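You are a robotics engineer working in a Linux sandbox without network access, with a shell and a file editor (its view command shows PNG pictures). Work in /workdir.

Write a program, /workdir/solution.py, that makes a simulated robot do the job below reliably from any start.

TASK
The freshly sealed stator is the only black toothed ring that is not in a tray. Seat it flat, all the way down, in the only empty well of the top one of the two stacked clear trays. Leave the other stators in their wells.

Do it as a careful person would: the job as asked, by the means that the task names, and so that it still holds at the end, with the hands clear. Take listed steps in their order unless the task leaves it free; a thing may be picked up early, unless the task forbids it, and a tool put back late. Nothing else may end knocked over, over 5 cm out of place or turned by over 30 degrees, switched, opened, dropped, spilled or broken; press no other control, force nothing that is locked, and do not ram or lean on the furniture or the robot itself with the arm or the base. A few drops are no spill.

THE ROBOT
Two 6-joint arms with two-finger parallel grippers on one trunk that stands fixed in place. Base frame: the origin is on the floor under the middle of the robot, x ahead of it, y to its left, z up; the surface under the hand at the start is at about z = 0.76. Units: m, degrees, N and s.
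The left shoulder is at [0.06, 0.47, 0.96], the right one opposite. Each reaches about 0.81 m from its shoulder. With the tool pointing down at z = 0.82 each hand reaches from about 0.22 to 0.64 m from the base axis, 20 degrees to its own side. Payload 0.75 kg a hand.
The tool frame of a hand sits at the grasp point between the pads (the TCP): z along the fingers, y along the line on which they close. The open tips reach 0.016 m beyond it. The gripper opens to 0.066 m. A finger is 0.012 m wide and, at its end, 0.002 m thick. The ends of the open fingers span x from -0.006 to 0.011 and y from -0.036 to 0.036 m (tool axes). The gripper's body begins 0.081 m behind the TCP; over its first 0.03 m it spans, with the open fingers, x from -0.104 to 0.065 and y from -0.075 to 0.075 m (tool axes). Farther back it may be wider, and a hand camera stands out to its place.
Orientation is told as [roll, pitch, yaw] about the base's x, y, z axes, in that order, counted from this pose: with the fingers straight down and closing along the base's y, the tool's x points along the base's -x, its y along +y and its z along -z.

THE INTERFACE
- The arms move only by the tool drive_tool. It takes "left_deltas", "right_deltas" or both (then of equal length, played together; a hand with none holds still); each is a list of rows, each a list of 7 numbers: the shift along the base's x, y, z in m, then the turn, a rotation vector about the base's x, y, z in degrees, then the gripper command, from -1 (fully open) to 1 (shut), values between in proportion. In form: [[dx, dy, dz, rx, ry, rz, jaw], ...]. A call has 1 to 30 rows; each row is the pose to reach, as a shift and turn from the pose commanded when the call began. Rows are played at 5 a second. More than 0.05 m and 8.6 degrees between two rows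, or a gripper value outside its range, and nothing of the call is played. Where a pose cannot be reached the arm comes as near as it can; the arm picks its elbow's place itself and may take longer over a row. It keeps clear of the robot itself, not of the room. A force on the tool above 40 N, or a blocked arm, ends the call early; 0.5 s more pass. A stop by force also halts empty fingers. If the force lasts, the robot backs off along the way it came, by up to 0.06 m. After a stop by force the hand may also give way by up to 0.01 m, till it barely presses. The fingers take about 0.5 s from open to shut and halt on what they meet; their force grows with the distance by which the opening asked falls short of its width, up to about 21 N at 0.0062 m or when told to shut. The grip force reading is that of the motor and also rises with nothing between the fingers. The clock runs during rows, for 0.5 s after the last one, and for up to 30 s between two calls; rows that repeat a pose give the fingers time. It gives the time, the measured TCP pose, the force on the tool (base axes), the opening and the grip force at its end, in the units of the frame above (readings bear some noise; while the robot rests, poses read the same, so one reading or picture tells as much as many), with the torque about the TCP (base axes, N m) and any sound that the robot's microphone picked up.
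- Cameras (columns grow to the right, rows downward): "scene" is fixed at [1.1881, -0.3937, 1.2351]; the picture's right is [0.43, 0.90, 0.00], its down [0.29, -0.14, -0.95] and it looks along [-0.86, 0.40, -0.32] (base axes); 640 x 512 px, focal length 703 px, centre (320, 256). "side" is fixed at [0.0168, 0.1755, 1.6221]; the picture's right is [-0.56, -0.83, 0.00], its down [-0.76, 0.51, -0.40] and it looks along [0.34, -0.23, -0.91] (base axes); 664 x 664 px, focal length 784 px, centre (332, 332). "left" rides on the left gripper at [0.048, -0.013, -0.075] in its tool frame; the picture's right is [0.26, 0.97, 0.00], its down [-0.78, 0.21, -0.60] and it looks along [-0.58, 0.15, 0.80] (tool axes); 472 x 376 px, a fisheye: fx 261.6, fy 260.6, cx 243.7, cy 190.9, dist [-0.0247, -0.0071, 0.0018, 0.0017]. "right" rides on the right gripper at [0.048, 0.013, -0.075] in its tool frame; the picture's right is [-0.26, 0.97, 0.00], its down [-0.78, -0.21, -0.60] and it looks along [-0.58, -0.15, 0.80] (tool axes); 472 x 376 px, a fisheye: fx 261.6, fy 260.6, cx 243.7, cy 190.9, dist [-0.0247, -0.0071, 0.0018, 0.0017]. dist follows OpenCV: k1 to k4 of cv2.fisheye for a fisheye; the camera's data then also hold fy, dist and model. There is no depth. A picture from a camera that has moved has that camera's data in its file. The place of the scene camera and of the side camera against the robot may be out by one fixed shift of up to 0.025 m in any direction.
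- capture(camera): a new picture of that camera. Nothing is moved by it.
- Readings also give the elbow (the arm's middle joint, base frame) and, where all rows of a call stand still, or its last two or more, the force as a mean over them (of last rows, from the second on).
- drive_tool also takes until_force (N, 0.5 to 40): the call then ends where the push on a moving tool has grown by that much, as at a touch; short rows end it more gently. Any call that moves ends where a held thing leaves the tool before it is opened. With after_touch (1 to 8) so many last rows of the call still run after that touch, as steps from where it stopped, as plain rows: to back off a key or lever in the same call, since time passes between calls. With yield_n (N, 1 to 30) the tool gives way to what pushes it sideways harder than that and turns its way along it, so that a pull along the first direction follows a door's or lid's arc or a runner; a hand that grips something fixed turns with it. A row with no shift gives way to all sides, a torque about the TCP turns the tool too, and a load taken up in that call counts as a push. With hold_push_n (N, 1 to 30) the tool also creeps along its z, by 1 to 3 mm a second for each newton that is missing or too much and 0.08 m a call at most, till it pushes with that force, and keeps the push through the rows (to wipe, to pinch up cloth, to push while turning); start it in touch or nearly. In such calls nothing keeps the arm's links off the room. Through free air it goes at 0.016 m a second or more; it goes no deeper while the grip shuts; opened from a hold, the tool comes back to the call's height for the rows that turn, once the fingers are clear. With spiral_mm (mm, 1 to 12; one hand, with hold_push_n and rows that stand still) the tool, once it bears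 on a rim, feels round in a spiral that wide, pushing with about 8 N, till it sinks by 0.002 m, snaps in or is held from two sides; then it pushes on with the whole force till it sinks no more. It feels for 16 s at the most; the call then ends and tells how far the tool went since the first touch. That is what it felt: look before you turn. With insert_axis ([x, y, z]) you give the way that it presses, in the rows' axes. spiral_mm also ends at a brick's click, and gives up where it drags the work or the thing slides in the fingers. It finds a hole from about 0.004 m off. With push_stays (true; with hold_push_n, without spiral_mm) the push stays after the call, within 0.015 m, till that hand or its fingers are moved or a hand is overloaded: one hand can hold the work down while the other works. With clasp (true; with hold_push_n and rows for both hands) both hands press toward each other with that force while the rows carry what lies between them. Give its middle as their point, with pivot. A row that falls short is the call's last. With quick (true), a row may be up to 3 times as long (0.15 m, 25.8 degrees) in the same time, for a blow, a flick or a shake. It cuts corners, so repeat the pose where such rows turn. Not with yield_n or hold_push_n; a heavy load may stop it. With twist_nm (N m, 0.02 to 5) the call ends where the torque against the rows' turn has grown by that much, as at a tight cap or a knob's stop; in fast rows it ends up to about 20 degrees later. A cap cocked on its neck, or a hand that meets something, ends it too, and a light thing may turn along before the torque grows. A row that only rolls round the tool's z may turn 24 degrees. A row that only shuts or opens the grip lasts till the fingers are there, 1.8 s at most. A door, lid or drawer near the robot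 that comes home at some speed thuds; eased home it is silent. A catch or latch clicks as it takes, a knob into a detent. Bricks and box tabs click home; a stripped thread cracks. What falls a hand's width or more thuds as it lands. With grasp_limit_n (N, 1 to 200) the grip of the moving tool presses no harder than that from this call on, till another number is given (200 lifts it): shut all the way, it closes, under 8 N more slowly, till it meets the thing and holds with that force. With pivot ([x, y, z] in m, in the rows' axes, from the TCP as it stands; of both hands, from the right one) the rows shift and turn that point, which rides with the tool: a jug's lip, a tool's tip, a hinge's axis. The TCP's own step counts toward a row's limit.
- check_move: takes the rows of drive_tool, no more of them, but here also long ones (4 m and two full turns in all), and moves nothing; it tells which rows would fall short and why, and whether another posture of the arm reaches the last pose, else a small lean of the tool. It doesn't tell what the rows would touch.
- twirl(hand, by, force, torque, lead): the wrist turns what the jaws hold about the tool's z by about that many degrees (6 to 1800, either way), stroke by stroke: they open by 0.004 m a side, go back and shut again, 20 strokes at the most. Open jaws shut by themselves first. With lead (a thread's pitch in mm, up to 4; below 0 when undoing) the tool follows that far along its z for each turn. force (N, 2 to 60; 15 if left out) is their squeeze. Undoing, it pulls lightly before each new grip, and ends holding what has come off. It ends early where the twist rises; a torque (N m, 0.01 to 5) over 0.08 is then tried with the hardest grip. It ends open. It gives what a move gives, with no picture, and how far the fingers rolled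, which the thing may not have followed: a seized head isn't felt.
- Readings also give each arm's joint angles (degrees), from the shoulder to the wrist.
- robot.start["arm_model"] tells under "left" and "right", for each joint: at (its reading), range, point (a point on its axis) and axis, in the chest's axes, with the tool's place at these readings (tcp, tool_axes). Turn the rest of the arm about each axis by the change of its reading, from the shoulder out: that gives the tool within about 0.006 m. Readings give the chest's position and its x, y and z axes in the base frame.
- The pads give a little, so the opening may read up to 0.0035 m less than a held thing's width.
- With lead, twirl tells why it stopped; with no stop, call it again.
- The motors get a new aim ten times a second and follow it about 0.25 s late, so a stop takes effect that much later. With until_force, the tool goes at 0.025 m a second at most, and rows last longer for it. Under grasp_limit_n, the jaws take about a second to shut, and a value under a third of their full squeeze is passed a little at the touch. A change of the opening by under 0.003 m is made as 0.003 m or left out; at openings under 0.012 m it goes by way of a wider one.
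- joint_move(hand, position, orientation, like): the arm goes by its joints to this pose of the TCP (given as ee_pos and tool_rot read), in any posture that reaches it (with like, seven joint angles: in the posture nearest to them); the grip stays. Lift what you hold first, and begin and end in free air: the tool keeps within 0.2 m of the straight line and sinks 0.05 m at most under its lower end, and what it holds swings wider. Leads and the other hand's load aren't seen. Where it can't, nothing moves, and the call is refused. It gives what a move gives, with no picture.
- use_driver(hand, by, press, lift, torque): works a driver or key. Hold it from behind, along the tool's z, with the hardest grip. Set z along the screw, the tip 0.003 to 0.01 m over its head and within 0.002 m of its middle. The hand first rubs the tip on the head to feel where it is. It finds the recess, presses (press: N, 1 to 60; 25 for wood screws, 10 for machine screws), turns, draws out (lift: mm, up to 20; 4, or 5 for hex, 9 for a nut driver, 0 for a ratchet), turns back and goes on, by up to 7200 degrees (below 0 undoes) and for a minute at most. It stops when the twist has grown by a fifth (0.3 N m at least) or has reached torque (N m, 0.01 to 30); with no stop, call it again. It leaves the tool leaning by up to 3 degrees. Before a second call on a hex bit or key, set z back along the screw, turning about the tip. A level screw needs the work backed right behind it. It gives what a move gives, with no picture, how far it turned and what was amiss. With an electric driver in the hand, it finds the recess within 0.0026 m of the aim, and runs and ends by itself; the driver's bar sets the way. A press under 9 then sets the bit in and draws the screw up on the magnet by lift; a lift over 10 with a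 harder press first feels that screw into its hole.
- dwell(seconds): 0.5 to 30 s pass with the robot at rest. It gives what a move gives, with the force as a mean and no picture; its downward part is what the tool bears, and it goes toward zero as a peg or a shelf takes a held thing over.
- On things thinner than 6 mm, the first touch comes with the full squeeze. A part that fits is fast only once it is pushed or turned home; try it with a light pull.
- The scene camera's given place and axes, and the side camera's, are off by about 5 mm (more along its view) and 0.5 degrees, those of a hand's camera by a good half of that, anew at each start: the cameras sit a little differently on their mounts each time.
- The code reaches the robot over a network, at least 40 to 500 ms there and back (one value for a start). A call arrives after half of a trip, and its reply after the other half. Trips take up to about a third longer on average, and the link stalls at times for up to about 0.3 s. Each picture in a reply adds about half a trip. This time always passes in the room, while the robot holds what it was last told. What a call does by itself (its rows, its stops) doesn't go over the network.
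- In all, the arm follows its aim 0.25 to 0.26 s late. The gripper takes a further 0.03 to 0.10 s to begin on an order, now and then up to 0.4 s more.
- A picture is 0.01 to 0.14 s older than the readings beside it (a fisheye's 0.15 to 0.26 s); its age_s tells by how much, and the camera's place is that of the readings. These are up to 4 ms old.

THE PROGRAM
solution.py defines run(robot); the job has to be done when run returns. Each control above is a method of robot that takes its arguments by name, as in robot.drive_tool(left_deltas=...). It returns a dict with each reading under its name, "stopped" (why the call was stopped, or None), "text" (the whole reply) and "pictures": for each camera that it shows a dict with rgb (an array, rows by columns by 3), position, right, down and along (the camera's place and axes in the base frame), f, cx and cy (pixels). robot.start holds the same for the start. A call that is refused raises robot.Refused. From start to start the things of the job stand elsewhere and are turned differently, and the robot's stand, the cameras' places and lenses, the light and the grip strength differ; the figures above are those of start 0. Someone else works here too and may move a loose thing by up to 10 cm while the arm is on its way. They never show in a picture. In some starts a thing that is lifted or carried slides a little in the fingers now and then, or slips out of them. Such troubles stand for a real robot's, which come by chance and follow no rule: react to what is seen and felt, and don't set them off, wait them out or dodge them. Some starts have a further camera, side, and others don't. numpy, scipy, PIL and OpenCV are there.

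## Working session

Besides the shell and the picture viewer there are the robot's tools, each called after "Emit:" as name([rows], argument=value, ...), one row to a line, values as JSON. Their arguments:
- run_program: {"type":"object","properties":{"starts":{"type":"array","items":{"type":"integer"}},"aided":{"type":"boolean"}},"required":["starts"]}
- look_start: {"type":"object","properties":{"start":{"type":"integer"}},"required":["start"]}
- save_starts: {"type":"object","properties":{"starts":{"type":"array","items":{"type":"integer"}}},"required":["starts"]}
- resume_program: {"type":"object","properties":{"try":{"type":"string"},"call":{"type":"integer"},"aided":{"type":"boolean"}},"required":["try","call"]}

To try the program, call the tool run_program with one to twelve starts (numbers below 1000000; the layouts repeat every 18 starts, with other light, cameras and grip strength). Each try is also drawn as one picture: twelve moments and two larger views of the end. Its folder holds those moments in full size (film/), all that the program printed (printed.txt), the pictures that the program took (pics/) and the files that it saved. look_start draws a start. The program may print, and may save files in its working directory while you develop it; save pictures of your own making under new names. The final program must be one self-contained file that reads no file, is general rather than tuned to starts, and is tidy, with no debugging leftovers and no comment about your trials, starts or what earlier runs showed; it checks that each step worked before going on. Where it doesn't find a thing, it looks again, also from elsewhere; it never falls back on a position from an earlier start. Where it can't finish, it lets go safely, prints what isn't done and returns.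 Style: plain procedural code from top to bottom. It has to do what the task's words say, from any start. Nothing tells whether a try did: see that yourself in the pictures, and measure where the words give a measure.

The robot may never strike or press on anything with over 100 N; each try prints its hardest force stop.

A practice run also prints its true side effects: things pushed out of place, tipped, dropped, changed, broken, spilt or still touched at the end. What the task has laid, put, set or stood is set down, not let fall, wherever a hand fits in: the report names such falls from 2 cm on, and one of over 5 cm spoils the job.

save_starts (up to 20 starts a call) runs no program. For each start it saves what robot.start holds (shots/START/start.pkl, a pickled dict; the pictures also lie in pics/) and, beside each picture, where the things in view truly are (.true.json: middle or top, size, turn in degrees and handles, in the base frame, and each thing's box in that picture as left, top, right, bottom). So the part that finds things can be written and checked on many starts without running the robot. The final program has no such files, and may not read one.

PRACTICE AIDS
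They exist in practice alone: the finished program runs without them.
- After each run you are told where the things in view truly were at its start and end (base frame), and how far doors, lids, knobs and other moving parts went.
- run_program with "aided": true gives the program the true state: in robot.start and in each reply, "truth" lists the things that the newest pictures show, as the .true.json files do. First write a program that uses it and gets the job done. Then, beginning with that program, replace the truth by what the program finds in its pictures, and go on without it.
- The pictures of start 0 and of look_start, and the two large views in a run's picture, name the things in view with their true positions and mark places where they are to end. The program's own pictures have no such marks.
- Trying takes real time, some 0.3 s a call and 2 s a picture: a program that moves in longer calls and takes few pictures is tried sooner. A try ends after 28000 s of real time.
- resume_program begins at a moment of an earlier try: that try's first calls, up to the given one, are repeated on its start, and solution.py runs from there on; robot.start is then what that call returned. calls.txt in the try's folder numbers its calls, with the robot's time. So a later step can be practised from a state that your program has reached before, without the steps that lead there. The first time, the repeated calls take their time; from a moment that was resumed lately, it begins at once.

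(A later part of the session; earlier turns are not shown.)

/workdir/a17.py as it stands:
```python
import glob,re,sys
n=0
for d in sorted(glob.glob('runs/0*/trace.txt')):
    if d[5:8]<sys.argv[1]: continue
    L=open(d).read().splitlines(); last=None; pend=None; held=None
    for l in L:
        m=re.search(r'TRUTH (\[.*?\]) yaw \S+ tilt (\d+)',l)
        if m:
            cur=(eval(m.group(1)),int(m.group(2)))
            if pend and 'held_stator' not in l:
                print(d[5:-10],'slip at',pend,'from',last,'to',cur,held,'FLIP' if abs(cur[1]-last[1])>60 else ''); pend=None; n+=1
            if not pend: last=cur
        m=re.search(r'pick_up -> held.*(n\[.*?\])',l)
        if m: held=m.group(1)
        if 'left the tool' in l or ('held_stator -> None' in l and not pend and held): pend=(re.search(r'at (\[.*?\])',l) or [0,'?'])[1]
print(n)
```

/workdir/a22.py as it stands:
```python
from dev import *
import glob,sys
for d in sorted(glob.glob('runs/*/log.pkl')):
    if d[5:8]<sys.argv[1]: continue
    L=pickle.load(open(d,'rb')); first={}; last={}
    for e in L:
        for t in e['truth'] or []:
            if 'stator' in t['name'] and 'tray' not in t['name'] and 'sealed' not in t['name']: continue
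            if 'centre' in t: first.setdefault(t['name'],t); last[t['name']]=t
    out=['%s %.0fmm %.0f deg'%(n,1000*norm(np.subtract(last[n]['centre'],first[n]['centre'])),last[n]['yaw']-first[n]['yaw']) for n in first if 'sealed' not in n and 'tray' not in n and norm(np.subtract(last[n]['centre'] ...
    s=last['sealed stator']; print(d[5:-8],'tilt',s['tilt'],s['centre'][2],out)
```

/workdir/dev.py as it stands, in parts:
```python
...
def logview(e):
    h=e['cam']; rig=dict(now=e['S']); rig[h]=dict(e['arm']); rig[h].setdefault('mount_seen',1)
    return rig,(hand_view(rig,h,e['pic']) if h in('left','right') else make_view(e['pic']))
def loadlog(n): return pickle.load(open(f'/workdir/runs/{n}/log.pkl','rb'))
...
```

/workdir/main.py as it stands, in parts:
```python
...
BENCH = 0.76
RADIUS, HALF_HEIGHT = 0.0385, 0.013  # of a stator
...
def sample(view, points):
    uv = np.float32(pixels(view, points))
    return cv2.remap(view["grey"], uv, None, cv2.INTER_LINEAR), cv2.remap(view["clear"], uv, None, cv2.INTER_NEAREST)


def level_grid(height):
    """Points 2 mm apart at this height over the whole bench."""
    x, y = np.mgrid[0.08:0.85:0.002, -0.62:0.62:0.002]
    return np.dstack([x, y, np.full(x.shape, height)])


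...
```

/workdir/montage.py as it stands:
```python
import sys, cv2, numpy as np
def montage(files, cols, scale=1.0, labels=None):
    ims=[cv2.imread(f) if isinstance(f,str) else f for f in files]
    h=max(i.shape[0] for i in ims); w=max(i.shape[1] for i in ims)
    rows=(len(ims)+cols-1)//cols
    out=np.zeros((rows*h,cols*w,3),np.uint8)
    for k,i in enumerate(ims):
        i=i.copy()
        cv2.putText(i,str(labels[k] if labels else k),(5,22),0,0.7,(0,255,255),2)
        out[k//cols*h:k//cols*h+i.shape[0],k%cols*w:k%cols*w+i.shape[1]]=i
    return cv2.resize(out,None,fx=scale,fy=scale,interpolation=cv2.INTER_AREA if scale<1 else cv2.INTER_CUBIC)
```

Emit:
run_program(starts=[140,141,142,143,144,145,146,147], aided=true)

```text
start 140: the program ran to its end; ended at 676 s after 400 calls; force stops 0; side effects: none; picture: runs/025_start140/film.png
truly, at the start (base frame, m): sealed stator middle [0.271, 0.056, 0.773], turned 83.0 degrees; upper tray empty well top [0.4, -0.154, 0.789], turned -90.0 degrees; nozzle cap middle [0.47, 0.15, 0.784], turned -90.0 degrees; grooved block middle [0.27, 0.25, 0.765], turned -90.0 degrees; drip pan middle [0.478, 0.21, 0.768], turned -89.0 degrees; bare stator middle [0.29, -0.154, 0.802], turned -90.0 degrees; sealant tube middle [0.562, 0.01, 0.77], turned 0.0 degrees; bare stator middle [0.288, -0.156, 0.774], turned -109.0 degrees; bare stator middle [0.29, -0.275, 0.802], turned -90.0 degrees; bare stator middle [0.4, -0.273, 0.802], turned -90.0 degrees; bare stator middle [0.51, -0.155, 0.802], turned 160.0 degrees; upper stator tray middle [0.454, -0.275, 0.805], turned -90.0 degrees; bare stator middle [0.508, -0.155, 0.774], turned -7.0 degrees; lower stator tray middle [0.453, -0.276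, 0.778], turned -90.0 degrees; bare stator middle [0.508, -0.276, 0.802], turned -165.0 degrees; bare stator middle [0.29, -0.393, 0.802], turned -90.0 degrees
truly, at the end (base frame, m): sealed stator middle [0.398, -0.156, 0.802], turned 109.0 degrees; upper tray empty well top [0.397, -0.157, 0.789], turned -89.0 degrees; bare stator middle [0.288, -0.157, 0.802], turned -89.0 degrees; bare stator middle [0.289, -0.278, 0.802], turned -90.0 degrees; bare stator middle [0.288, -0.156, 0.774], turned -109.0 degrees; grooved block middle [0.27, 0.25, 0.765], turned -90.0 degrees; bare stator middle [0.399, -0.275, 0.802], turned -89.0 degrees; upper stator tray middle [0.453, -0.277, 0.805], turned -89.0 degrees; bare stator middle [0.508, -0.156, 0.802], turned 161.0 degrees; rag middle [0.311, 0.449, 0.769], its own corners [[0.231, 0.46, 0.761], [0.24, 0.37, 0.767], [0.399, 0.46, 0.766], [0.377, 0.512, 0.76]], 59% lying open; lower stator tray middle [0.453, -0.276, 0.778], turned -90.0 degrees; bare stator middle [0.507, -0.277, 0.802], turned -164.0 degrees; bare stator middle [0.508, -0.155, 0.774], turned -7.0 degrees; bare stator middle [0.29, -0.396, 0.802], turned -89.0 degrees; bare stator middle [0.4, -0.395, 0.802], turned -89.0 degrees; bare stator middle [0.509, -0.276, 0.774], turned 130.0 degrees
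DROP 0.078 gap 0.028 [([0.36, -0.091, 0.836], 11)] [([0.562, 0.01, 0.77], 0.0)]
  turn_over -> [left, held([ 4.5 25.2  9.9] n[-15.7  -1.3])] 
DROP 0.103 gap 0.028 [([0.367, 0.027, 0.773], 180)] [([0.562, 0.01, 0.77], 0.0)]
  turn_over -> [left, held([ 4.8 25.1  9.2] n[-14.1  -3. ])] 
DROP 0.086 gap 0.028 [([0.336, 0.014, 0.773], 180)] [([0.562, 0.01, 0.77], 0.0)]
  turn_over -> [right, held([ 5.  25.6 10.9] n[-8.8 -0.5])] 
  turn_over -> [left, held([ 2.3 25.4 10.2] n[ 4.4 -3.4])] 
DROP 0.066 gap 0.028 [([0.353, -0.099, 0.836], 0)] [([0.562, 0.01, 0.77], 0.0)]
  is_seated -> True off [ 3.4  1.5 -3.9]
Done: the sealed stator lies flat in the well, level with its neighbours.
cpu 100 s

start 141: the program ran to its end; ended at 596 s after 317 calls; force stops 0; side effects: none; picture: runs/025_start141/film.png
truly, at the start (base frame, m): sealed stator middle [0.251, 0.13, 0.773], turned 118.0 degrees; upper tray empty well top [0.4, -0.054, 0.789], turned -90.0 degrees; bare stator middle [0.29, -0.175, 0.802], turned -90.0 degrees; bare stator middle [0.4, -0.173, 0.802], turned -90.0 degrees; bare stator middle [0.29, -0.054, 0.802], turned -90.0 degrees; upper stator tray middle [0.454, -0.175, 0.805], turned -90.0 degrees; bare stator middle [0.288, -0.056, 0.774], turned -109.0 degrees; bare stator middle [0.29, -0.293, 0.802], turned -90.0 degrees; lower stator tray middle [0.453, -0.176, 0.778], turned -90.0 degrees; bare stator middle [0.4, -0.293, 0.802], turned -90.0 degrees; bare stator middle [0.508, -0.176, 0.802], turned -165.0 degrees; bare stator middle [0.51, -0.055, 0.802], turned 160.0 degrees; bare stator middle [0.289, -0.296, 0.774], turned 165.0 degrees; bare stator middle [0.399, -0.296, 0.774], turned -144.0 degrees; bare stator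 middle [0.509, -0.175, 0.774], turned 130.0 degrees; bare stator middle [0.508, -0.055, 0.774], turned -7.0 degrees
truly, at the end (base frame, m): sealed stator middle [0.335, 0.029, 0.8], turned 135.0 degrees; upper tray empty well top [0.4, -0.054, 0.789], turned -90.0 degrees; grooved block middle [0.27, 0.35, 0.765], turned -90.0 degrees; bare stator middle [0.29, -0.293, 0.802], turned -90.0 degrees; bare stator middle [0.29, -0.175, 0.802], turned -90.0 degrees; bare stator middle [0.289, -0.296, 0.774], turned 165.0 degrees; nozzle cap middle [0.47, 0.25, 0.784], turned -90.0 degrees; bare stator middle [0.4, -0.293, 0.802], turned -90.0 degrees; bare stator middle [0.4, -0.173, 0.802], turned -90.0 degrees; drip pan middle [0.478, 0.31, 0.768], turned -89.0 degrees; bare stator middle [0.29, -0.054, 0.802], turned -90.0 degrees; bare stator middle [0.399, -0.296, 0.774], turned -144.0 degrees; upper stator tray middle [0.454, -0.175, 0.805], turned -90.0 degrees; rag middle [0.311, 0.549, 0.769], its own corners [[0.231, 0.56, 0.761], [0.24, 0.47, 0.767], [0.399, 0.56, 0.766], [0.377, 0.612, 0.76]], 59% lying open; bare stator middle [0.288, -0.056, 0.774], turned -109.0 degrees; lower stator tray middle [0.453, -0.176, 0.778], turned -90.0 degrees
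DROP 0.076 gap 0.028 [([0.319, 0.096, 0.773], 180)] [([0.562, 0.11, 0.77], 0.0)]
  turn_over -> [right, held([ 5.3 25.7 11.8] n[-15.7  -1. ])] 
  turn_over -> [right, held([ 4.7 25.1 10. ] n[-16.7   0.3])] 
  turn_over -> [left, held([ 4.8 24.   8.8] n[-19.1  -0.8])] 
DROP 0.075 gap 0.029 [([0.335, 0.029, 0.8], 72)] [([0.562, 0.11, 0.77], 0.0)]
Not done: the sealed stator is nowhere to be seen.
cpu 87 s

start 142: the program ran to its end; ended at 234 s after 151 calls; force stops 0; side effects: none; picture: runs/025_start142/film.png
truly, at the start (base frame, m): sealed stator middle [0.268, 0.066, 0.773], turned 35.0 degrees; upper tray empty well top [0.4, -0.154, 0.789], turned -90.0 degrees; bare stator middle [0.29, -0.154, 0.802], turned -90.0 degrees; bare stator middle [0.29, -0.275, 0.802], turned -90.0 degrees; bare stator middle [0.288, -0.156, 0.774], turned -109.0 degrees; bare stator middle [0.4, -0.273, 0.802], turned -90.0 degrees; upper stator tray middle [0.454, -0.275, 0.805], turned -90.0 degrees; nozzle cap middle [0.47, 0.15, 0.784], turned -90.0 degrees; grooved block middle [0.27, 0.25, 0.765], turned -90.0 degrees; bare stator middle [0.51, -0.155, 0.802], turned 160.0 degrees; lower stator tray middle [0.453, -0.276, 0.778], turned -90.0 degrees; bare stator middle [0.29, -0.393, 0.802], turned -90.0 degrees; bare stator middle [0.508, -0.276, 0.802], turned -165.0 degrees; bare stator middle [0.4, -0.393, 0.802], turned -90.0 degrees; bare stator middle [0.508, -0.155, 0.774], turned -7.0 degrees; drip pan middle [0.478, 0.21, 0.768], turned -89.0 degrees
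truly, at the end (base frame, m): sealed stator middle [0.398, -0.156, 0.802], turned 147.0 degrees; upper tray empty well top [0.396, -0.158, 0.789], turned -89.0 degrees; bare stator middle [0.287, -0.158, 0.802], turned -89.0 degrees; bare stator middle [0.289, -0.279, 0.802], turned -89.0 degrees; bare stator middle [0.288, -0.156, 0.774], turned -109.0 degrees; bare stator middle [0.398, -0.276, 0.802], turned -89.0 degrees; grooved block middle [0.27, 0.25, 0.765], turned -90.0 degrees; upper stator tray middle [0.453, -0.277, 0.805], turned -89.0 degrees; bare stator middle [0.507, -0.156, 0.802], turned 161.0 degrees; rag middle [0.311, 0.449, 0.769], its own corners [[0.231, 0.46, 0.761], [0.24, 0.37, 0.767], [0.399, 0.46, 0.766], [0.377, 0.512, 0.76]], 59% lying open; lower stator tray middle [0.453, -0.276, 0.778], turned -90.0 degrees; bare stator middle [0.506, -0.277, 0.802], turned -164.0 degrees; bare stator middle [0.508, -0.155, 0.774], turned -7.0 degrees; bare stator middle [0.29, -0.397, 0.802], turned -89.0 degrees; bare stator middle [0.4, -0.396, 0.802], turned -89.0 degrees; bare stator middle [0.508, -0.275, 0.774], turned 130.0 degrees
truly, parts that move: test button slides from 0 (shut) to 4 (open) mm: -0 at the start, -0 to -0 on the way, -0 at the end
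DROP 0.102 gap 0.028 [([0.295, 0.021, 0.773], 180)] [([0.562, 0.01, 0.77], 0.0)]
  turn_over -> [left, held([ 5.5 24.5 11.2] n[-17.4  -2. ])] 
DROP 0.073 gap 0.028 [([0.357, -0.1, 0.835], 2)] [([0.562, 0.01, 0.77], 0.0)]
  is_seated -> True off [ 3.1  2.5 -3.5]
Done: the sealed stator lies flat in the well, level with its neighbours.
cpu 41 s

start 143: the program ran to its end; ended at 171 s after 95 calls; force stops 0; side effects: none; picture: runs/025_start143/film.png
truly, at the start (base frame, m): sealed stator middle [0.288, 0.084, 0.773], turned 28.0 degrees; upper tray empty well top [0.4, -0.104, 0.789], turned -90.0 degrees; bare stator middle [0.29, -0.104, 0.802], turned -90.0 degrees; bare stator middle [0.29, -0.225, 0.802], turned -90.0 degrees; bare stator middle [0.288, -0.106, 0.774], turned -109.0 degrees; nozzle cap middle [0.47, 0.2, 0.784], turned -90.0 degrees; bare stator middle [0.4, -0.223, 0.802], turned -90.0 degrees; grooved block middle [0.27, 0.3, 0.765], turned -90.0 degrees; drip pan middle [0.477, 0.26, 0.768], turned -88.0 degrees; upper stator tray middle [0.455, -0.224, 0.805], turned -90.0 degrees; bare stator middle [0.29, -0.343, 0.802], turned -90.0 degrees; bare stator middle [0.51, -0.105, 0.802], turned 160.0 degrees; sealant tube middle [0.562, 0.06, 0.77], turned 0.0 degrees; lower stator tray middle [0.454, -0.226, 0.778], turned -90.0 degrees; bare stator middle [0.508, -0.225, 0.802], turned -165.0 degrees; bare stator middle [0.4, -0.343, 0.802], turned -90.0 degrees
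truly, at the end (base frame, m): sealed stator middle [0.396, -0.106, 0.802], turned 14.0 degrees; upper tray empty well top [0.397, -0.107, 0.789], turned -89.0 degrees; bare stator middle [0.288, -0.107, 0.802], turned -89.0 degrees; bare stator middle [0.289, -0.228, 0.802], turned -89.0 degrees; grooved block middle [0.27, 0.3, 0.765], turned -90.0 degrees; bare stator middle [0.288, -0.106, 0.774], turned -109.0 degrees; bare stator middle [0.399, -0.225, 0.802], turned -89.0 degrees; upper stator tray middle [0.453, -0.227, 0.805], turned -89.0 degrees; bare stator middle [0.507, -0.106, 0.802], turned 161.0 degrees; lower stator tray middle [0.454, -0.225, 0.778], turned -90.0 degrees; bare stator middle [0.507, -0.227, 0.802], turned -164.0 degrees; bare stator middle [0.508, -0.105, 0.774], turned -7.0 degrees; rag middle [0.311, 0.499, 0.769], its own corners [[0.231, 0.51, 0.761], [0.24, 0.42, 0.767], [0.399, 0.51, 0.766], [0.377, 0.563, 0.76]], 59% lying open; bare stator middle [0.29, -0.347, 0.802], turned -89.0 degrees; bare stator middle [0.4, -0.345, 0.802], turned -89.0 degrees; nozzle cap middle [0.47, 0.2, 0.784], turned -90.0 degrees
truly, parts that move: test button slides from 0 (shut) to 4 (open) mm: -0 at the start, -0 to -0 on the way, -0 at the end
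STOP t58 in drive/move at [0.3853, 0.0377, 0.8679] F [-2.8, -5.5, -0.8]: stopped in row 7 (right hand): the held thing left the tool; the commanded 
DROP 0.056 gap 0.028 [([0.392, -0.06, 0.836], 0)] [([0.562, 0.06, 0.77], 0.0)]
  is_seated -> True off [ 1.2  1.6 -3.3]
Done: the sealed stator lies flat in the well, level with its neighbours.
cpu 43 s

start 144: the program ran to its end; ended at 199 s after 121 calls; force stops 0; side effects: tube was pushed out of place; picture: runs/025_start144/film.png
truly, at the start (base frame, m): sealed stator middle [0.267, 0.091, 0.773], turned -167.0 degrees; upper tray empty well top [0.4, -0.104, 0.789], turned -90.0 degrees; bare stator middle [0.29, -0.104, 0.802], turned -90.0 degrees; bare stator middle [0.29, -0.225, 0.802], turned -90.0 degrees; bare stator middle [0.4, -0.223, 0.802], turned -90.0 degrees; bare stator middle [0.288, -0.106, 0.774], turned -109.0 degrees; upper stator tray middle [0.454, -0.225, 0.805], turned -90.0 degrees; nozzle cap middle [0.47, 0.2, 0.784], turned -90.0 degrees; bare stator middle [0.51, -0.105, 0.802], turned 160.0 degrees; lower stator tray middle [0.453, -0.226, 0.778], turned -90.0 degrees; bare stator middle [0.508, -0.226, 0.802], turned -165.0 degrees; grooved block middle [0.27, 0.3, 0.765], turned -90.0 degrees; bare stator middle [0.29, -0.343, 0.802], turned -90.0 degrees; bare stator middle [0.4, -0.343, 0.802], turned -90.0 degrees; bare stator middle [0.508, -0.105, 0.774], turned -7.0 degrees; drip pan middle [0.478, 0.26, 0.768], turned -89.0 degrees
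truly, at the end (base frame, m): sealed stator middle [0.401, -0.102, 0.802], turned 101.0 degrees; upper tray empty well top [0.404, -0.1, 0.789], turned -91.0 degrees; bare stator middle [0.294, -0.098, 0.802], turned -91.0 degrees; grooved block middle [0.27, 0.3, 0.765], turned -90.0 degrees; bare stator middle [0.292, -0.22, 0.802], turned -91.0 degrees; bare stator middle [0.402, -0.219, 0.802], turned -91.0 degrees; bare stator middle [0.291, -0.102, 0.774], turned -110.0 degrees; upper stator tray middle [0.457, -0.222, 0.805], turned -91.0 degrees; bare stator middle [0.514, -0.103, 0.802], turned 159.0 degrees; lower stator tray middle [0.455, -0.223, 0.778], turned -91.0 degrees; bare stator middle [0.51, -0.224, 0.802], turned -166.0 degrees; rag middle [0.311, 0.499, 0.769], its own corners [[0.231, 0.51, 0.761], [0.24, 0.42, 0.767], [0.399, 0.51, 0.766], [0.377, 0.562, 0.76]], 59% lying open; bare stator middle [0.511, -0.104, 0.774], turned -8.0 degrees; nozzle cap middle [0.47, 0.2, 0.784], turned -90.0 degrees; bare stator middle [0.29, -0.337, 0.802], turned -91.0 degrees; drip pan middle [0.478, 0.26, 0.768], turned -89.0 degrees
truly, parts that move: test button slides from 0 (shut) to 4 (open) mm: -0 at the start, -0 to -0 on the way, -0 at the end
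STOP t38 in drive/move at [0.3593, -0.0322, 0.8848] F [-0.7, 0.3, 0.7]: stopped in row 11 (right hand): the held thing left the tool; the commanded
  turn_over -> [right, held([  0.4 -24.4  10.9] n[17.7  0.4])] 
  is_seated -> True off [-1.1 -0.4 -2.9]
Done: the sealed stator lies flat in the well, level with its neighbours.
cpu 39 s

start 145: the program ran to its end; ended at 179 s after 111 calls; force stops 0; side effects: none; picture: runs/025_start145/film.png
truly, at the start (base frame, m): sealed stator middle [0.294, 0.05, 0.773], turned 56.0 degrees; upper tray empty well top [0.45, -0.104, 0.789], turned -90.0 degrees; bare stator middle [0.34, -0.104, 0.802], turned -90.0 degrees; bare stator middle [0.34, -0.225, 0.802], turned -90.0 degrees; bare stator middle [0.338, -0.106, 0.774], turned -109.0 degrees; bare stator middle [0.45, -0.223, 0.802], turned -90.0 degrees; bare stator middle [0.34, -0.343, 0.802], turned -90.0 degrees; upper stator tray middle [0.504, -0.225, 0.805], turned -90.0 degrees; bare stator middle [0.339, -0.346, 0.774], turned 165.0 degrees; grooved block middle [0.32, 0.3, 0.765], turned -90.0 degrees; lower stator tray middle [0.503, -0.226, 0.778], turned -90.0 degrees; bare stator middle [0.45, -0.343, 0.802], turned -90.0 degrees; nozzle cap middle [0.52, 0.2, 0.784], turned -90.0 degrees; bare stator middle [0.56, -0.105, 0.802], turned 160.0 degrees; bare stator middle [0.558, -0.226, 0.802], turned -165.0 degrees; bare stator middle [0.449, -0.346, 0.774], turned -144.0 degrees
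truly, at the end (base frame, m): sealed stator middle [0.45, -0.104, 0.802], turned -171.0 degrees; upper tray empty well top [0.447, -0.105, 0.789], turned -90.0 degrees; bare stator middle [0.339, -0.105, 0.802], turned -90.0 degrees; grooved block middle [0.32, 0.3, 0.765], turned -90.0 degrees; bare stator middle [0.339, -0.226, 0.802], turned -90.0 degrees; bare stator middle [0.338, -0.106, 0.774], turned -109.0 degrees; bare stator middle [0.449, -0.223, 0.802], turned -90.0 degrees; upper stator tray middle [0.503, -0.225, 0.805], turned -90.0 degrees; bare stator middle [0.559, -0.105, 0.802], turned 160.0 degrees; lower stator tray middle [0.503, -0.226, 0.778], turned -90.0 degrees; bare stator middle [0.557, -0.225, 0.802], turned -165.0 degrees; bare stator middle [0.558, -0.105, 0.774], turned -7.0 degrees; bare stator middle [0.34, -0.344, 0.802], turned -90.0 degrees; bare stator middle [0.449, -0.344, 0.802], turned -89.0 degrees; rag middle [0.361, 0.499, 0.769], its own corners [[0.281, 0.51, 0.761], [0.29, 0.42, 0.767], [0.449, 0.51, 0.766], [0.427, 0.562, 0.76]], 59% lying open; bare stator middle [0.559, -0.225, 0.774], turned 130.0 degrees
DROP 0.099 gap 0.028 [([0.415, 0.069, 0.773], 180)] [([0.612, 0.06, 0.77], 0.0)]
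  turn_over -> [right, held([  5.4 -25.2  10.9] n[-17.8   0.1])] 
  is_seated -> True off [ 3.5  1.7 -2.3]
Done: the sealed stator lies flat in the well, level with its neighbours.
cpu 35 s

start 146: the program ran to its end; ended at 217 s after 137 calls; force stops 0; side effects: none; picture: runs/025_start146/film.png
truly, at the start (base frame, m): sealed stator middle [0.378, 0.071, 0.773], turned 70.0 degrees; upper tray empty well top [0.4, -0.104, 0.789], turned -90.0 degrees; bare stator middle [0.29, -0.104, 0.802], turned -90.0 degrees; bare stator middle [0.288, -0.106, 0.774], turned -109.0 degrees; bare stator middle [0.29, -0.225, 0.802], turned -90.0 degrees; nozzle cap middle [0.47, 0.2, 0.784], turned -90.0 degrees; bare stator middle [0.4, -0.223, 0.802], turned -90.0 degrees; grooved block middle [0.27, 0.3, 0.765], turned -90.0 degrees; upper stator tray middle [0.455, -0.224, 0.805], turned -90.0 degrees; drip pan middle [0.477, 0.26, 0.768], turned -88.0 degrees; bare stator middle [0.51, -0.105, 0.802], turned 160.0 degrees; bare stator middle [0.29, -0.343, 0.802], turned -90.0 degrees; lower stator tray middle [0.454, -0.226, 0.778], turned -90.0 degrees; sealant tube middle [0.562, 0.06, 0.77], turned 0.0 degrees; bare stator middle [0.508, -0.225, 0.802], turned -165.0 degrees; bare stator middle [0.508, -0.105, 0.774], turned -7.0 degrees
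truly, at the end (base frame, m): sealed stator middle [0.403, -0.105, 0.802], turned 143.0 degrees; upper tray empty well top [0.398, -0.105, 0.789], turned -90.0 degrees; bare stator middle [0.289, -0.104, 0.802], turned -90.0 degrees; grooved block middle [0.27, 0.3, 0.765], turned -90.0 degrees; bare stator middle [0.289, -0.226, 0.802], turned -90.0 degrees; bare stator middle [0.399, -0.223, 0.802], turned -90.0 degrees; bare stator middle [0.288, -0.106, 0.774], turned -109.0 degrees; upper stator tray middle [0.453, -0.225, 0.805], turned -90.0 degrees; bare stator middle [0.509, -0.105, 0.802], turned 160.0 degrees; lower stator tray middle [0.454, -0.225, 0.778], turned -90.0 degrees; bare stator middle [0.508, -0.225, 0.802], turned -165.0 degrees; bare stator middle [0.508, -0.105, 0.774], turned -7.0 degrees; bare stator middle [0.29, -0.344, 0.802], turned -90.0 degrees; rag middle [0.311, 0.499, 0.769], its own corners [[0.231, 0.51, 0.761], [0.24, 0.42, 0.767], [0.399, 0.51, 0.766], [0.377, 0.563, 0.76]], 59% lying open; nozzle cap middle [0.47, 0.2, 0.784], turned -90.0 degrees; bare stator middle [0.4, -0.343, 0.802], turned -90.0 degrees
DROP 0.092 gap 0.028 [([0.329, 0.099, 0.773], 180)] [([0.562, 0.06, 0.77], 0.0)]
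  turn_over -> [right, held([  6.6 -24.4  11.1] n[-18.1   0.5])] 
  is_seated -> True off [ 7.3  0.4 -3.8]
Done: the sealed stator lies flat in the well, level with its neighbours.
cpu 43 s

start 147: the program ran to its end; ended at 207 s after 125 calls; force stops 0; side effects: none; picture: runs/025_start147/film.png
truly, at the start (base frame, m): sealed stator middle [0.3, 0.08, 0.773], turned 14.0 degrees; upper tray empty well top [0.45, -0.104, 0.789], turned -90.0 degrees; bare stator middle [0.34, -0.104, 0.802], turned -90.0 degrees; bare stator middle [0.34, -0.225, 0.802], turned -90.0 degrees; bare stator middle [0.338, -0.106, 0.774], turned -109.0 degrees; nozzle cap middle [0.52, 0.2, 0.784], turned -90.0 degrees; grooved block middle [0.32, 0.3, 0.765], turned -90.0 degrees; bare stator middle [0.45, -0.223, 0.802], turned -90.0 degrees; drip pan middle [0.528, 0.26, 0.768], turned -89.0 degrees; bare stator middle [0.34, -0.343, 0.802], turned -90.0 degrees; sealant tube middle [0.612, 0.06, 0.77], turned 0.0 degrees; upper stator tray middle [0.504, -0.225, 0.805], turned -90.0 degrees; bare stator middle [0.56, -0.105, 0.802], turned 160.0 degrees; bare stator middle [0.339, -0.346, 0.774], turned 165.0 degrees; lower stator tray middle [0.503, -0.226, 0.778], turned -90.0 degrees; bare stator middle [0.558, -0.105, 0.774], turned -7.0 degrees
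truly, at the end (base frame, m): sealed stator middle [0.452, -0.105, 0.802], turned -80.0 degrees; upper tray empty well top [0.449, -0.105, 0.789], turned -90.0 degrees; bare stator middle [0.339, -0.105, 0.802], turned -90.0 degrees; grooved block middle [0.32, 0.3, 0.765], turned -90.0 degrees; bare stator middle [0.34, -0.226, 0.802], turned -90.0 degrees; bare stator middle [0.45, -0.224, 0.802], turned -90.0 degrees; bare stator middle [0.338, -0.106, 0.774], turned -109.0 degrees; upper stator tray middle [0.504, -0.225, 0.805], turned -90.0 degrees; bare stator middle [0.559, -0.105, 0.802], turned 160.0 degrees; lower stator tray middle [0.503, -0.226, 0.778], turned -90.0 degrees; bare stator middle [0.558, -0.226, 0.802], turned -165.0 degrees; bare stator middle [0.558, -0.105, 0.774], turned -7.0 degrees; bare stator middle [0.34, -0.344, 0.802], turned -90.0 degrees; bare stator middle [0.45, -0.344, 0.802], turned -90.0 degrees; rag middle [0.361, 0.499, 0.769], its own corners [[0.281, 0.51, 0.761], [0.29, 0.42, 0.767], [0.449, 0.51, 0.766], [0.427, 0.562, 0.76]], 59% lying open; bare stator middle [0.559, -0.225, 0.774], turned 130.0 degrees
DROP 0.076 gap 0.028 [([0.412, -0.054, 0.836], 0)] [([0.612, 0.06, 0.77], 0.0)]
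  is_seated -> True off [ 5.3  0.5 -3.2]
Done: the sealed stator lies flat in the well, level with its neighbours.
cpu 45 s
```

```bash
cd /workdir && cat > a25.py <<'E'
from dev import *
import sys
for n in sys.argv[1:]:
    print(n)
    L=loadlog(n); lt=None; ls=None
    for i,e in enumerate(L):
        T=e['truth'] or []
        tu=[(t['centre'],t['yaw'],t.get('tilt')) for t in T if 'tube' in t['name']]
        st=[(t['centre'],t['tilt']) for t in T if 'sealed' in t['name']]
        if (tu and tu!=lt) or (st and (ls is None or norm(np.subtract(st[0][0],ls[0][0]))>0.02)): print(' ',i,e['cam'],e['tag'],'t%.0f'%e['S']['time'],tu,st)
        lt=tu or lt; ls=st or ls
print([t for e in L for t in e['truth'] if 'tube' in t['name']][0])
E
python a25.py 025_start144 019_start100
```

```text
025_start144
  0 right find_tray t0 [] [([0.267, 0.091, 0.773], 0)]
  2 right hover t17 [([0.562, 0.06, 0.77], 0.0, 84)] [([0.267, 0.091, 0.773], 0)]
  8 right held_stator t35 [([0.562, 0.06, 0.77], 0.0, 84)] [([0.27, 0.088, 0.859], 3)]
  9 right overlook t48 [] [([0.462, 0.102, 0.773], 180)]
  12 left hover t62 [([0.618, 0.059, 0.77], 6.0, 84)] [([0.462, 0.102, 0.773], 180)]
  25 left held_stator t120 [([0.618, 0.059, 0.77], 6.0, 84)] [([0.461, 0.098, 0.867], 178)]
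  26 left held_stator t126 [] [([0.334, 0.207, 0.981], 179)]
  27 left held_stator t132 [([0.618, 0.059, 0.77], 6.0, 84)] [([0.432, -0.001, 0.985], 91)]
  35 right held_stator t170 [] [([0.336, -0.205, 0.989], 0)]
  36 right held_stator t172 [] [([0.337, -0.205, 1.02], 2)]
  37 right held_stator t174 [] [([0.336, -0.204, 1.051], 3)]
  38 right held_stator t179 [] [([0.396, -0.106, 0.86], 1)]
  40 right held_stator t187 [([0.618, 0.059, 0.77], 6.0, 84)] [([0.4, -0.103, 0.807], 2)]
019_start100
  0 right find_tray t0 [] [([0.374, 0.058, 0.773], 0)]
  3 right pick_up t21 [([0.562, 0.06, 0.77], 0.0, 84)] [([0.374, 0.058, 0.773], 0)]
  5 right pinch t31 [([0.562, 0.06, 0.77], 0.0, 84)] [([0.316, 0.083, 0.773], 0)]
  12 right overlook t78 [] [([0.365, 0.058, 0.773], 0)]
  18 right held_stator t103 [([0.562, 0.06, 0.77], 0.0, 84)] [([0.362, 0.06, 0.862], 1)]
  19 right overlook t119 [] [([0.543, 0.082, 0.773], 0)]
  23 left pick_up t137 [([0.571, -0.016, 0.77], -1.0, 84)] [([0.543, 0.082, 0.773], 0)]
  29 left held_stator t155 [([0.571, -0.016, 0.77], -1.0, 84)] [([0.543, 0.087, 0.815], 6)]
  30 left held_stator t162 [] [([0.264, 0.037, 0.817], 1)]
  31 right overlook t184 [] [([0.265, 0.03, 0.773], 0)]
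  38 right held_stator t211 [([0.571, -0.016, 0.77], -1.0, 84)] [([0.263, 0.03, 0.86], 3)]
  39 right held_stator t215 [([0.571, -0.016, 0.77], -1.0, 84)] [([0.396, -0.09, 0.866], 2)]
  40 right held_stator t218 [([0.571, -0.016, 0.77], -1.0, 84)] [([0.4, -0.102, 0.85], 1)]
  41 right held_stator t224 [([0.571, -0.016, 0.77], -1.0, 84)] [([0.397, -0.102, 0.803], 1)]
{'name': 'sealant tube', 'centre': [0.562, 0.06, 0.77], 'size': [0.025, 0.038, 0.171], 'yaw': 0.0, 'tilt': 84, 'foot_top_z': [0.748, 0.791]}
```

View /workdir/runs/025_start144/film.png

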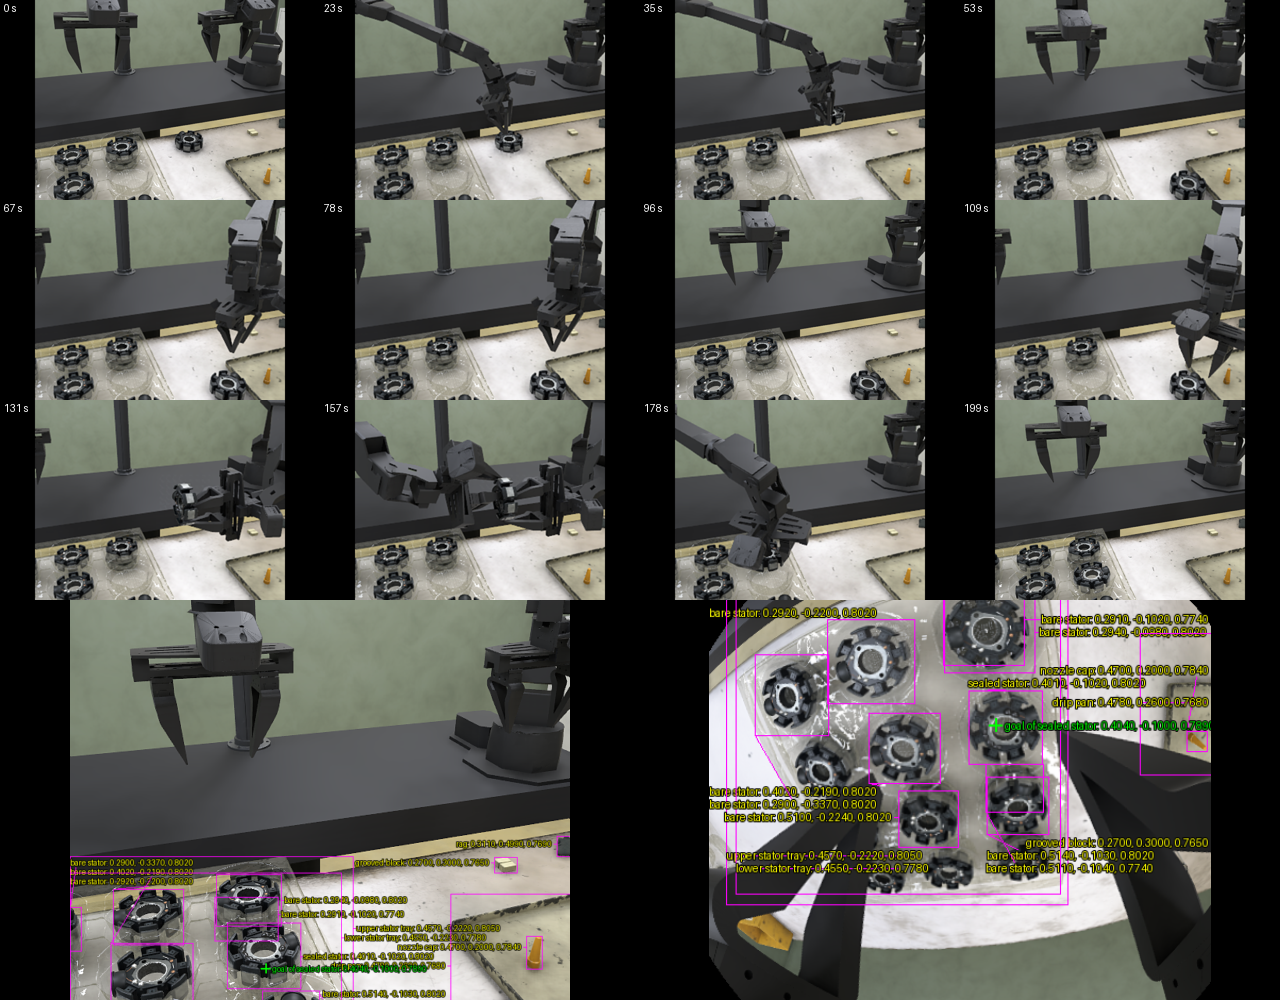

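```bash
cd /workdir && python a17.py 008 | grep -v "^01[678]\|^022\|^024" | cut -c1-150; ls runs | cut -c1-3 | uniq -c | tr '\n' ' '; python a22.py 008 | grep -v "\[\]"
```

```text
008_start4 slip at ? from ([0.328, 0.078, 0.773], 0) to ([0.332, 0.086, 0.773], 0) n[-19.9  -0.2] 
009_start3 slip at ? from ([0.299, 0.078, 0.773], 0) to ([0.299, 0.066, 0.773], 0) n[-20.   -1.4] 
009_start3 slip at ? from ([0.297, 0.067, 0.773], 1) to ([0.303, 0.071, 0.773], 0) n[-12.6  -1.6] 
011_start1 slip at ? from ([0.295, 0.05, 0.773], 0) to ([0.296, 0.041, 0.773], 0) n[-11.9  -0.5] 
011_start6 slip at ? from ([0.332, 0.077, 0.775], 3) to ([0.37, 0.065, 0.773], 0) n[-12.2   0.1] 
011_start6 slip at ? from ([0.347, 0.041, 0.774], 2) to ([0.346, 0.041, 0.773], 0) n[-13.8   0.3] 
012_start3 slip at [0.2971, 0.1079, 0.8724] from ([0.299, 0.082, 0.773], 0) to ([0.288, 0.108, 0.773], 0) n[-3.5 -1.9] 
012_start3 slip at [0.3591, 0.0473, 0.8705] from ([0.348, 0.047, 0.773], 0) to ([0.392, 0.057, 0.773], 0) n[-17.9  -0.9] 
012_start6 slip at [0.3404, 0.0966, 0.8412] from ([0.334, 0.074, 0.773], 0) to ([0.331, 0.075, 0.773], 0) n[0.8 1.3] 
012_start6 slip at [0.3558, 0.0695, 0.8582] from ([0.344, 0.046, 0.773], 0) to ([0.343, 0.065, 0.773], 0) n[-1.3 -0.3] 
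013_start0 slip at [0.2877, 0.0832, 0.8789] from ([0.266, 0.091, 0.773], 0) to ([0.387, 0.074, 0.773], 0) n[-18.9  -0.5] 
013_start1 slip at [0.3185, 0.0403, 0.845] from ([0.294, 0.051, 0.773], 0) to ([0.293, 0.049, 0.773], 0) n[-12.2   0.7] 
013_start10 slip at [0.3466, -0.0595, 0.8763] from ([0.268, 0.027, 0.858], 178) to ([0.353, 0.052, 0.773], 0) n[-11.5   0.1] FLIP
013_start17 slip at [0.2958, 0.0698, 0.8702] from ([0.285, 0.085, 0.773], 0) to ([0.339, 0.031, 0.773], 0) n[-15.3  -0.4] 
014_start0 slip at [0.3621, 0.1039, 0.8792] from ([0.367, 0.088, 0.773], 180) to ([0.36, 0.133, 0.78], 168) n[0.9 0.5] 
014_start0 slip at [0.3049, 0.096, 0.8272] from ([0.358, 0.128, 0.806], 177) to ([0.334, 0.141, 0.773], 180) n[-1.5 -1. ] 
014_start0 slip at [0.3447, 0.1541, 0.8247] from ([0.334, 0.142, 0.773], 179) to ([0.337, 0.151, 0.773], 180) n[ 0.4 -0. ] 
014_start0 slip at [0.3234, 0.0558, 0.87] from ([0.301, 0.059, 0.773], 180) to ([0.316, 0.076, 0.773], 180) n[-13.6  -0.3] 
014_start1 slip at [0.3159, 0.0386, 0.8676] from ([0.291, 0.051, 0.773], 0) to ([0.302, 0.049, 0.773], 0) n[-15.4  -0.5] 
014_start1 slip at [0.3573, 0.15, 0.8264] from ([0.36, 0.126, 0.773], 1) to ([0.352, 0.13, 0.773], 0) n[ 0.  -0.1] 
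014_start10 slip at [0.4346, 0.112, 0.8573] from ([0.416, 0.084, 0.773], 180) to ([0.413, 0.097, 0.773], 180) n[1.6 0.2] 
014_start10 slip at [0.2961, 0.0398, 0.8821] from ([0.278, 0.045, 0.774], 178) to ([0.304, 0.045, 0.773], 180) n[-9.2 -0.8] 
014_start10 slip at [0.3241, 0.0381, 0.8453] from ([0.303, 0.041, 0.773], 180) to ([0.302, 0.039, 0.773], 180) n[-13.4  -0.7] 
014_start10 slip at [0.3218, 0.035, 0.8799] from ([0.301, 0.036, 0.774], 178) to ([0.358, 0.021, 0.773], 180) n[-9.3 -0.9] 
014_start10 slip at [0.3321, 0.0255, 0.8592] from ([0.359, 0.018, 0.773], 180) to ([0.338, 0.03, 0.773], 180) n[-10.   -0.5] 
015_start7 slip at [0.3227, 0.0623, 0.8696] from ([0.343, 0.053, 0.773], 180) to ([0.323, 0.075, 0.773], 180) n[-13.5   0.4] 
015_start7 slip at [0.3263, 0.0461, 0.8772] from ([0.322, 0.074, 0.773], 180) to ([0.327, 0.043, 0.773], 180) n[-19.6   0.5] 
019_start100 slip at [0.3187, 0.0653, 0.8694] from ([0.313, 0.082, 0.773], 0) to ([0.365, 0.058, 0.773], 0) n[-20.   -0.1] 
019_start100 slip at [0.4099, -0.0468, 0.886] from ([0.362, 0.06, 0.862], 1) to ([0.543, 0.082, 0.773], 0) n[-18.3  -0.7] 
019_start101 slip at [0.2913, 0.0659, 0.8222] from ([0.276, 0.115, 0.813], 2) to ([0.274, 0.077, 0.773], 0) n[-0.3  0. ] 
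019_start111 slip at [0.2976, 0.1106, 0.8225] from ([0.301, 0.08, 0.773], 0) to ([0.293, 0.083, 0.773], 0) n[-3.7 -1.9] 
020_start114 slip at [0.3987, -0.0686, 0.8856] from ([0.348, 0.038, 0.857], 2) to ([0.379, 0.071, 0.773], 180) n[-14.9   0.2] FLIP
020_start115 slip at [0.4688, 0.0468, 0.827] from ([0.484, 0.034, 0.773], 0) to ([0.484, 0.034, 0.773], 0) n[-19.3   0.4] 
020_start115 slip at [0.3244, 0.0518, 0.8562] from ([0.35, 0.052, 0.774], 2) to ([0.341, 0.056, 0.773], 0) n[-13.2  -0.4] 
020_start117 slip at [0.2442, 0.1016, 0.8459] from ([0.267, 0.108, 0.773], 1) to ([0.265, 0.106, 0.773], 0) n[-18.8   0.2] 
020_start118 slip at [0.381, 0.0426, 0.87] from ([0.375, 0.06, 0.774], 2) to ([0.416, 0.039, 0.773], 0) n[-17.2   0.5] 
020_start123 slip at [0.3004, 0.117, 0.8234] from ([0.249, 0.132, 0.812], 3) to ([0.288, 0.107, 0.773], 0) n[-2.1  0.3] 
021_start118 slip at [0.2951, 0.0633, 0.8669] from ([0.287, 0.079, 0.773], 0) to ([0.341, 0.025, 0.773], 0) None 
021_start128 slip at [0.3108, 0.0274, 0.851] from ([0.286, 0.035, 0.773], 0) to ([0.285, 0.029, 0.773], 0) None 
025_start143 slip at [0.3853, 0.0377, 0.8679] from ([0.378, 0.051, 0.773], 0) to ([0.386, 0.052, 0.773], 0) None 
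025_start144 slip at [0.3593, -0.0322, 0.8848] from ([0.27, 0.088, 0.859], 3) to ([0.462, 0.102, 0.773], 180) None FLIP
50
      1 002       2 003       3 004       1 005       1 006       1 007       3 008       6 009       6 010       6 011       3 012       6 013       3 014       2 015       1 016       2 017       4 018      12 019      12 020      12 021       6 022       6 023       1 024       8 025 013_start1 tilt 36 0.821 ['nozzle cap 101mm 0 deg', 'drip pan 102mm 0 deg']
017_start28 tilt 0 0.802 ['sealant tube 8mm -35 deg']
019_start100 tilt 0 0.802 ['sealant tube 77mm -1 deg']
025_start144 tilt 0 0.802 ['sealant tube 56mm 6 deg']
```

```bash
cd /workdir && grep -n "standing_in\|tip_over" runs/025_start141/trace.txt | cut -c1-150 | tail -24; cat > a24.py <<'E'
from dev import *
L=loadlog('025_start141')
idx=[i for i,e in enumerate(L) if e['tag']=='tip_over'][:6]
g=[];ims=[]
for i in idx:
    e=L[i]; rig,v=logview(e)
    grid=level_grid(BENCH+RADIUS); grey,clear=sample(v,grid)
    im=np.uint8(np.clip(grey*16,0,255)*np.where(clear>0,1,0.3))
    d=np.uint8((grey < 0.62 * np.percentile(grey[clear > 0], 75)) | (clear == 0))*255
    f=lambda a:cv2.resize(a[85:170,290:365][::-1,::-1],None,fx=3,fy=3,interpolation=0)
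    g.append(np.vstack([f(im),f(d)]))
cv2.imwrite('tmp/e2.png',np.hstack(g))
E
python a24.py
```

```text
472:  standing_in -> None 
475:    #86 look right tip_over TRUTH [0.335, 0.029, 0.8] yaw 135.0 tilt 72
476:  standing_in -> [[0.3364 0.0344 0.7985], [0.0767 0.9971 0.    ]] 
479:    #87 look left tip_over TRUTH [0.335, 0.029, 0.8] yaw 135.0 tilt 72
480:  standing_in -> None 
482:    #88 look left tip_over TRUTH [0.335, 0.029, 0.8] yaw 135.0 tilt 72
483:  standing_in -> [[0.3289 0.0269 0.7985], [0.0767 0.9971 0.    ]] 
485:    #89 look left tip_over TRUTH [0.335, 0.029, 0.8] yaw 135.0 tilt 72
486:  standing_in -> None 
489:    #90 look right tip_over TRUTH [0.335, 0.029, 0.8] yaw 135.0 tilt 72
490:  standing_in -> None 
493:    #91 look left tip_over TRUTH [0.335, 0.029, 0.8] yaw 135.0 tilt 72
494:  standing_in -> None 
497:    #92 look right tip_over TRUTH [0.335, 0.029, 0.8] yaw 135.0 tilt 72
498:  standing_in -> None 
501:    #93 look left tip_over TRUTH [0.335, 0.029, 0.8] yaw 135.0 tilt 72
502:  standing_in -> None 
505:    #94 look right tip_over TRUTH [0.335, 0.029, 0.8] yaw 135.0 tilt 72
506:  standing_in -> None 
509:    #95 look left tip_over TRUTH [0.335, 0.029, 0.8] yaw 135.0 tilt 72
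510:  standing_in -> None 
513:    #96 look right tip_over TRUTH [0.335, 0.029, 0.8] yaw 135.0 tilt 72
514:  standing_in -> None 
515:  tip_over -> False 
```

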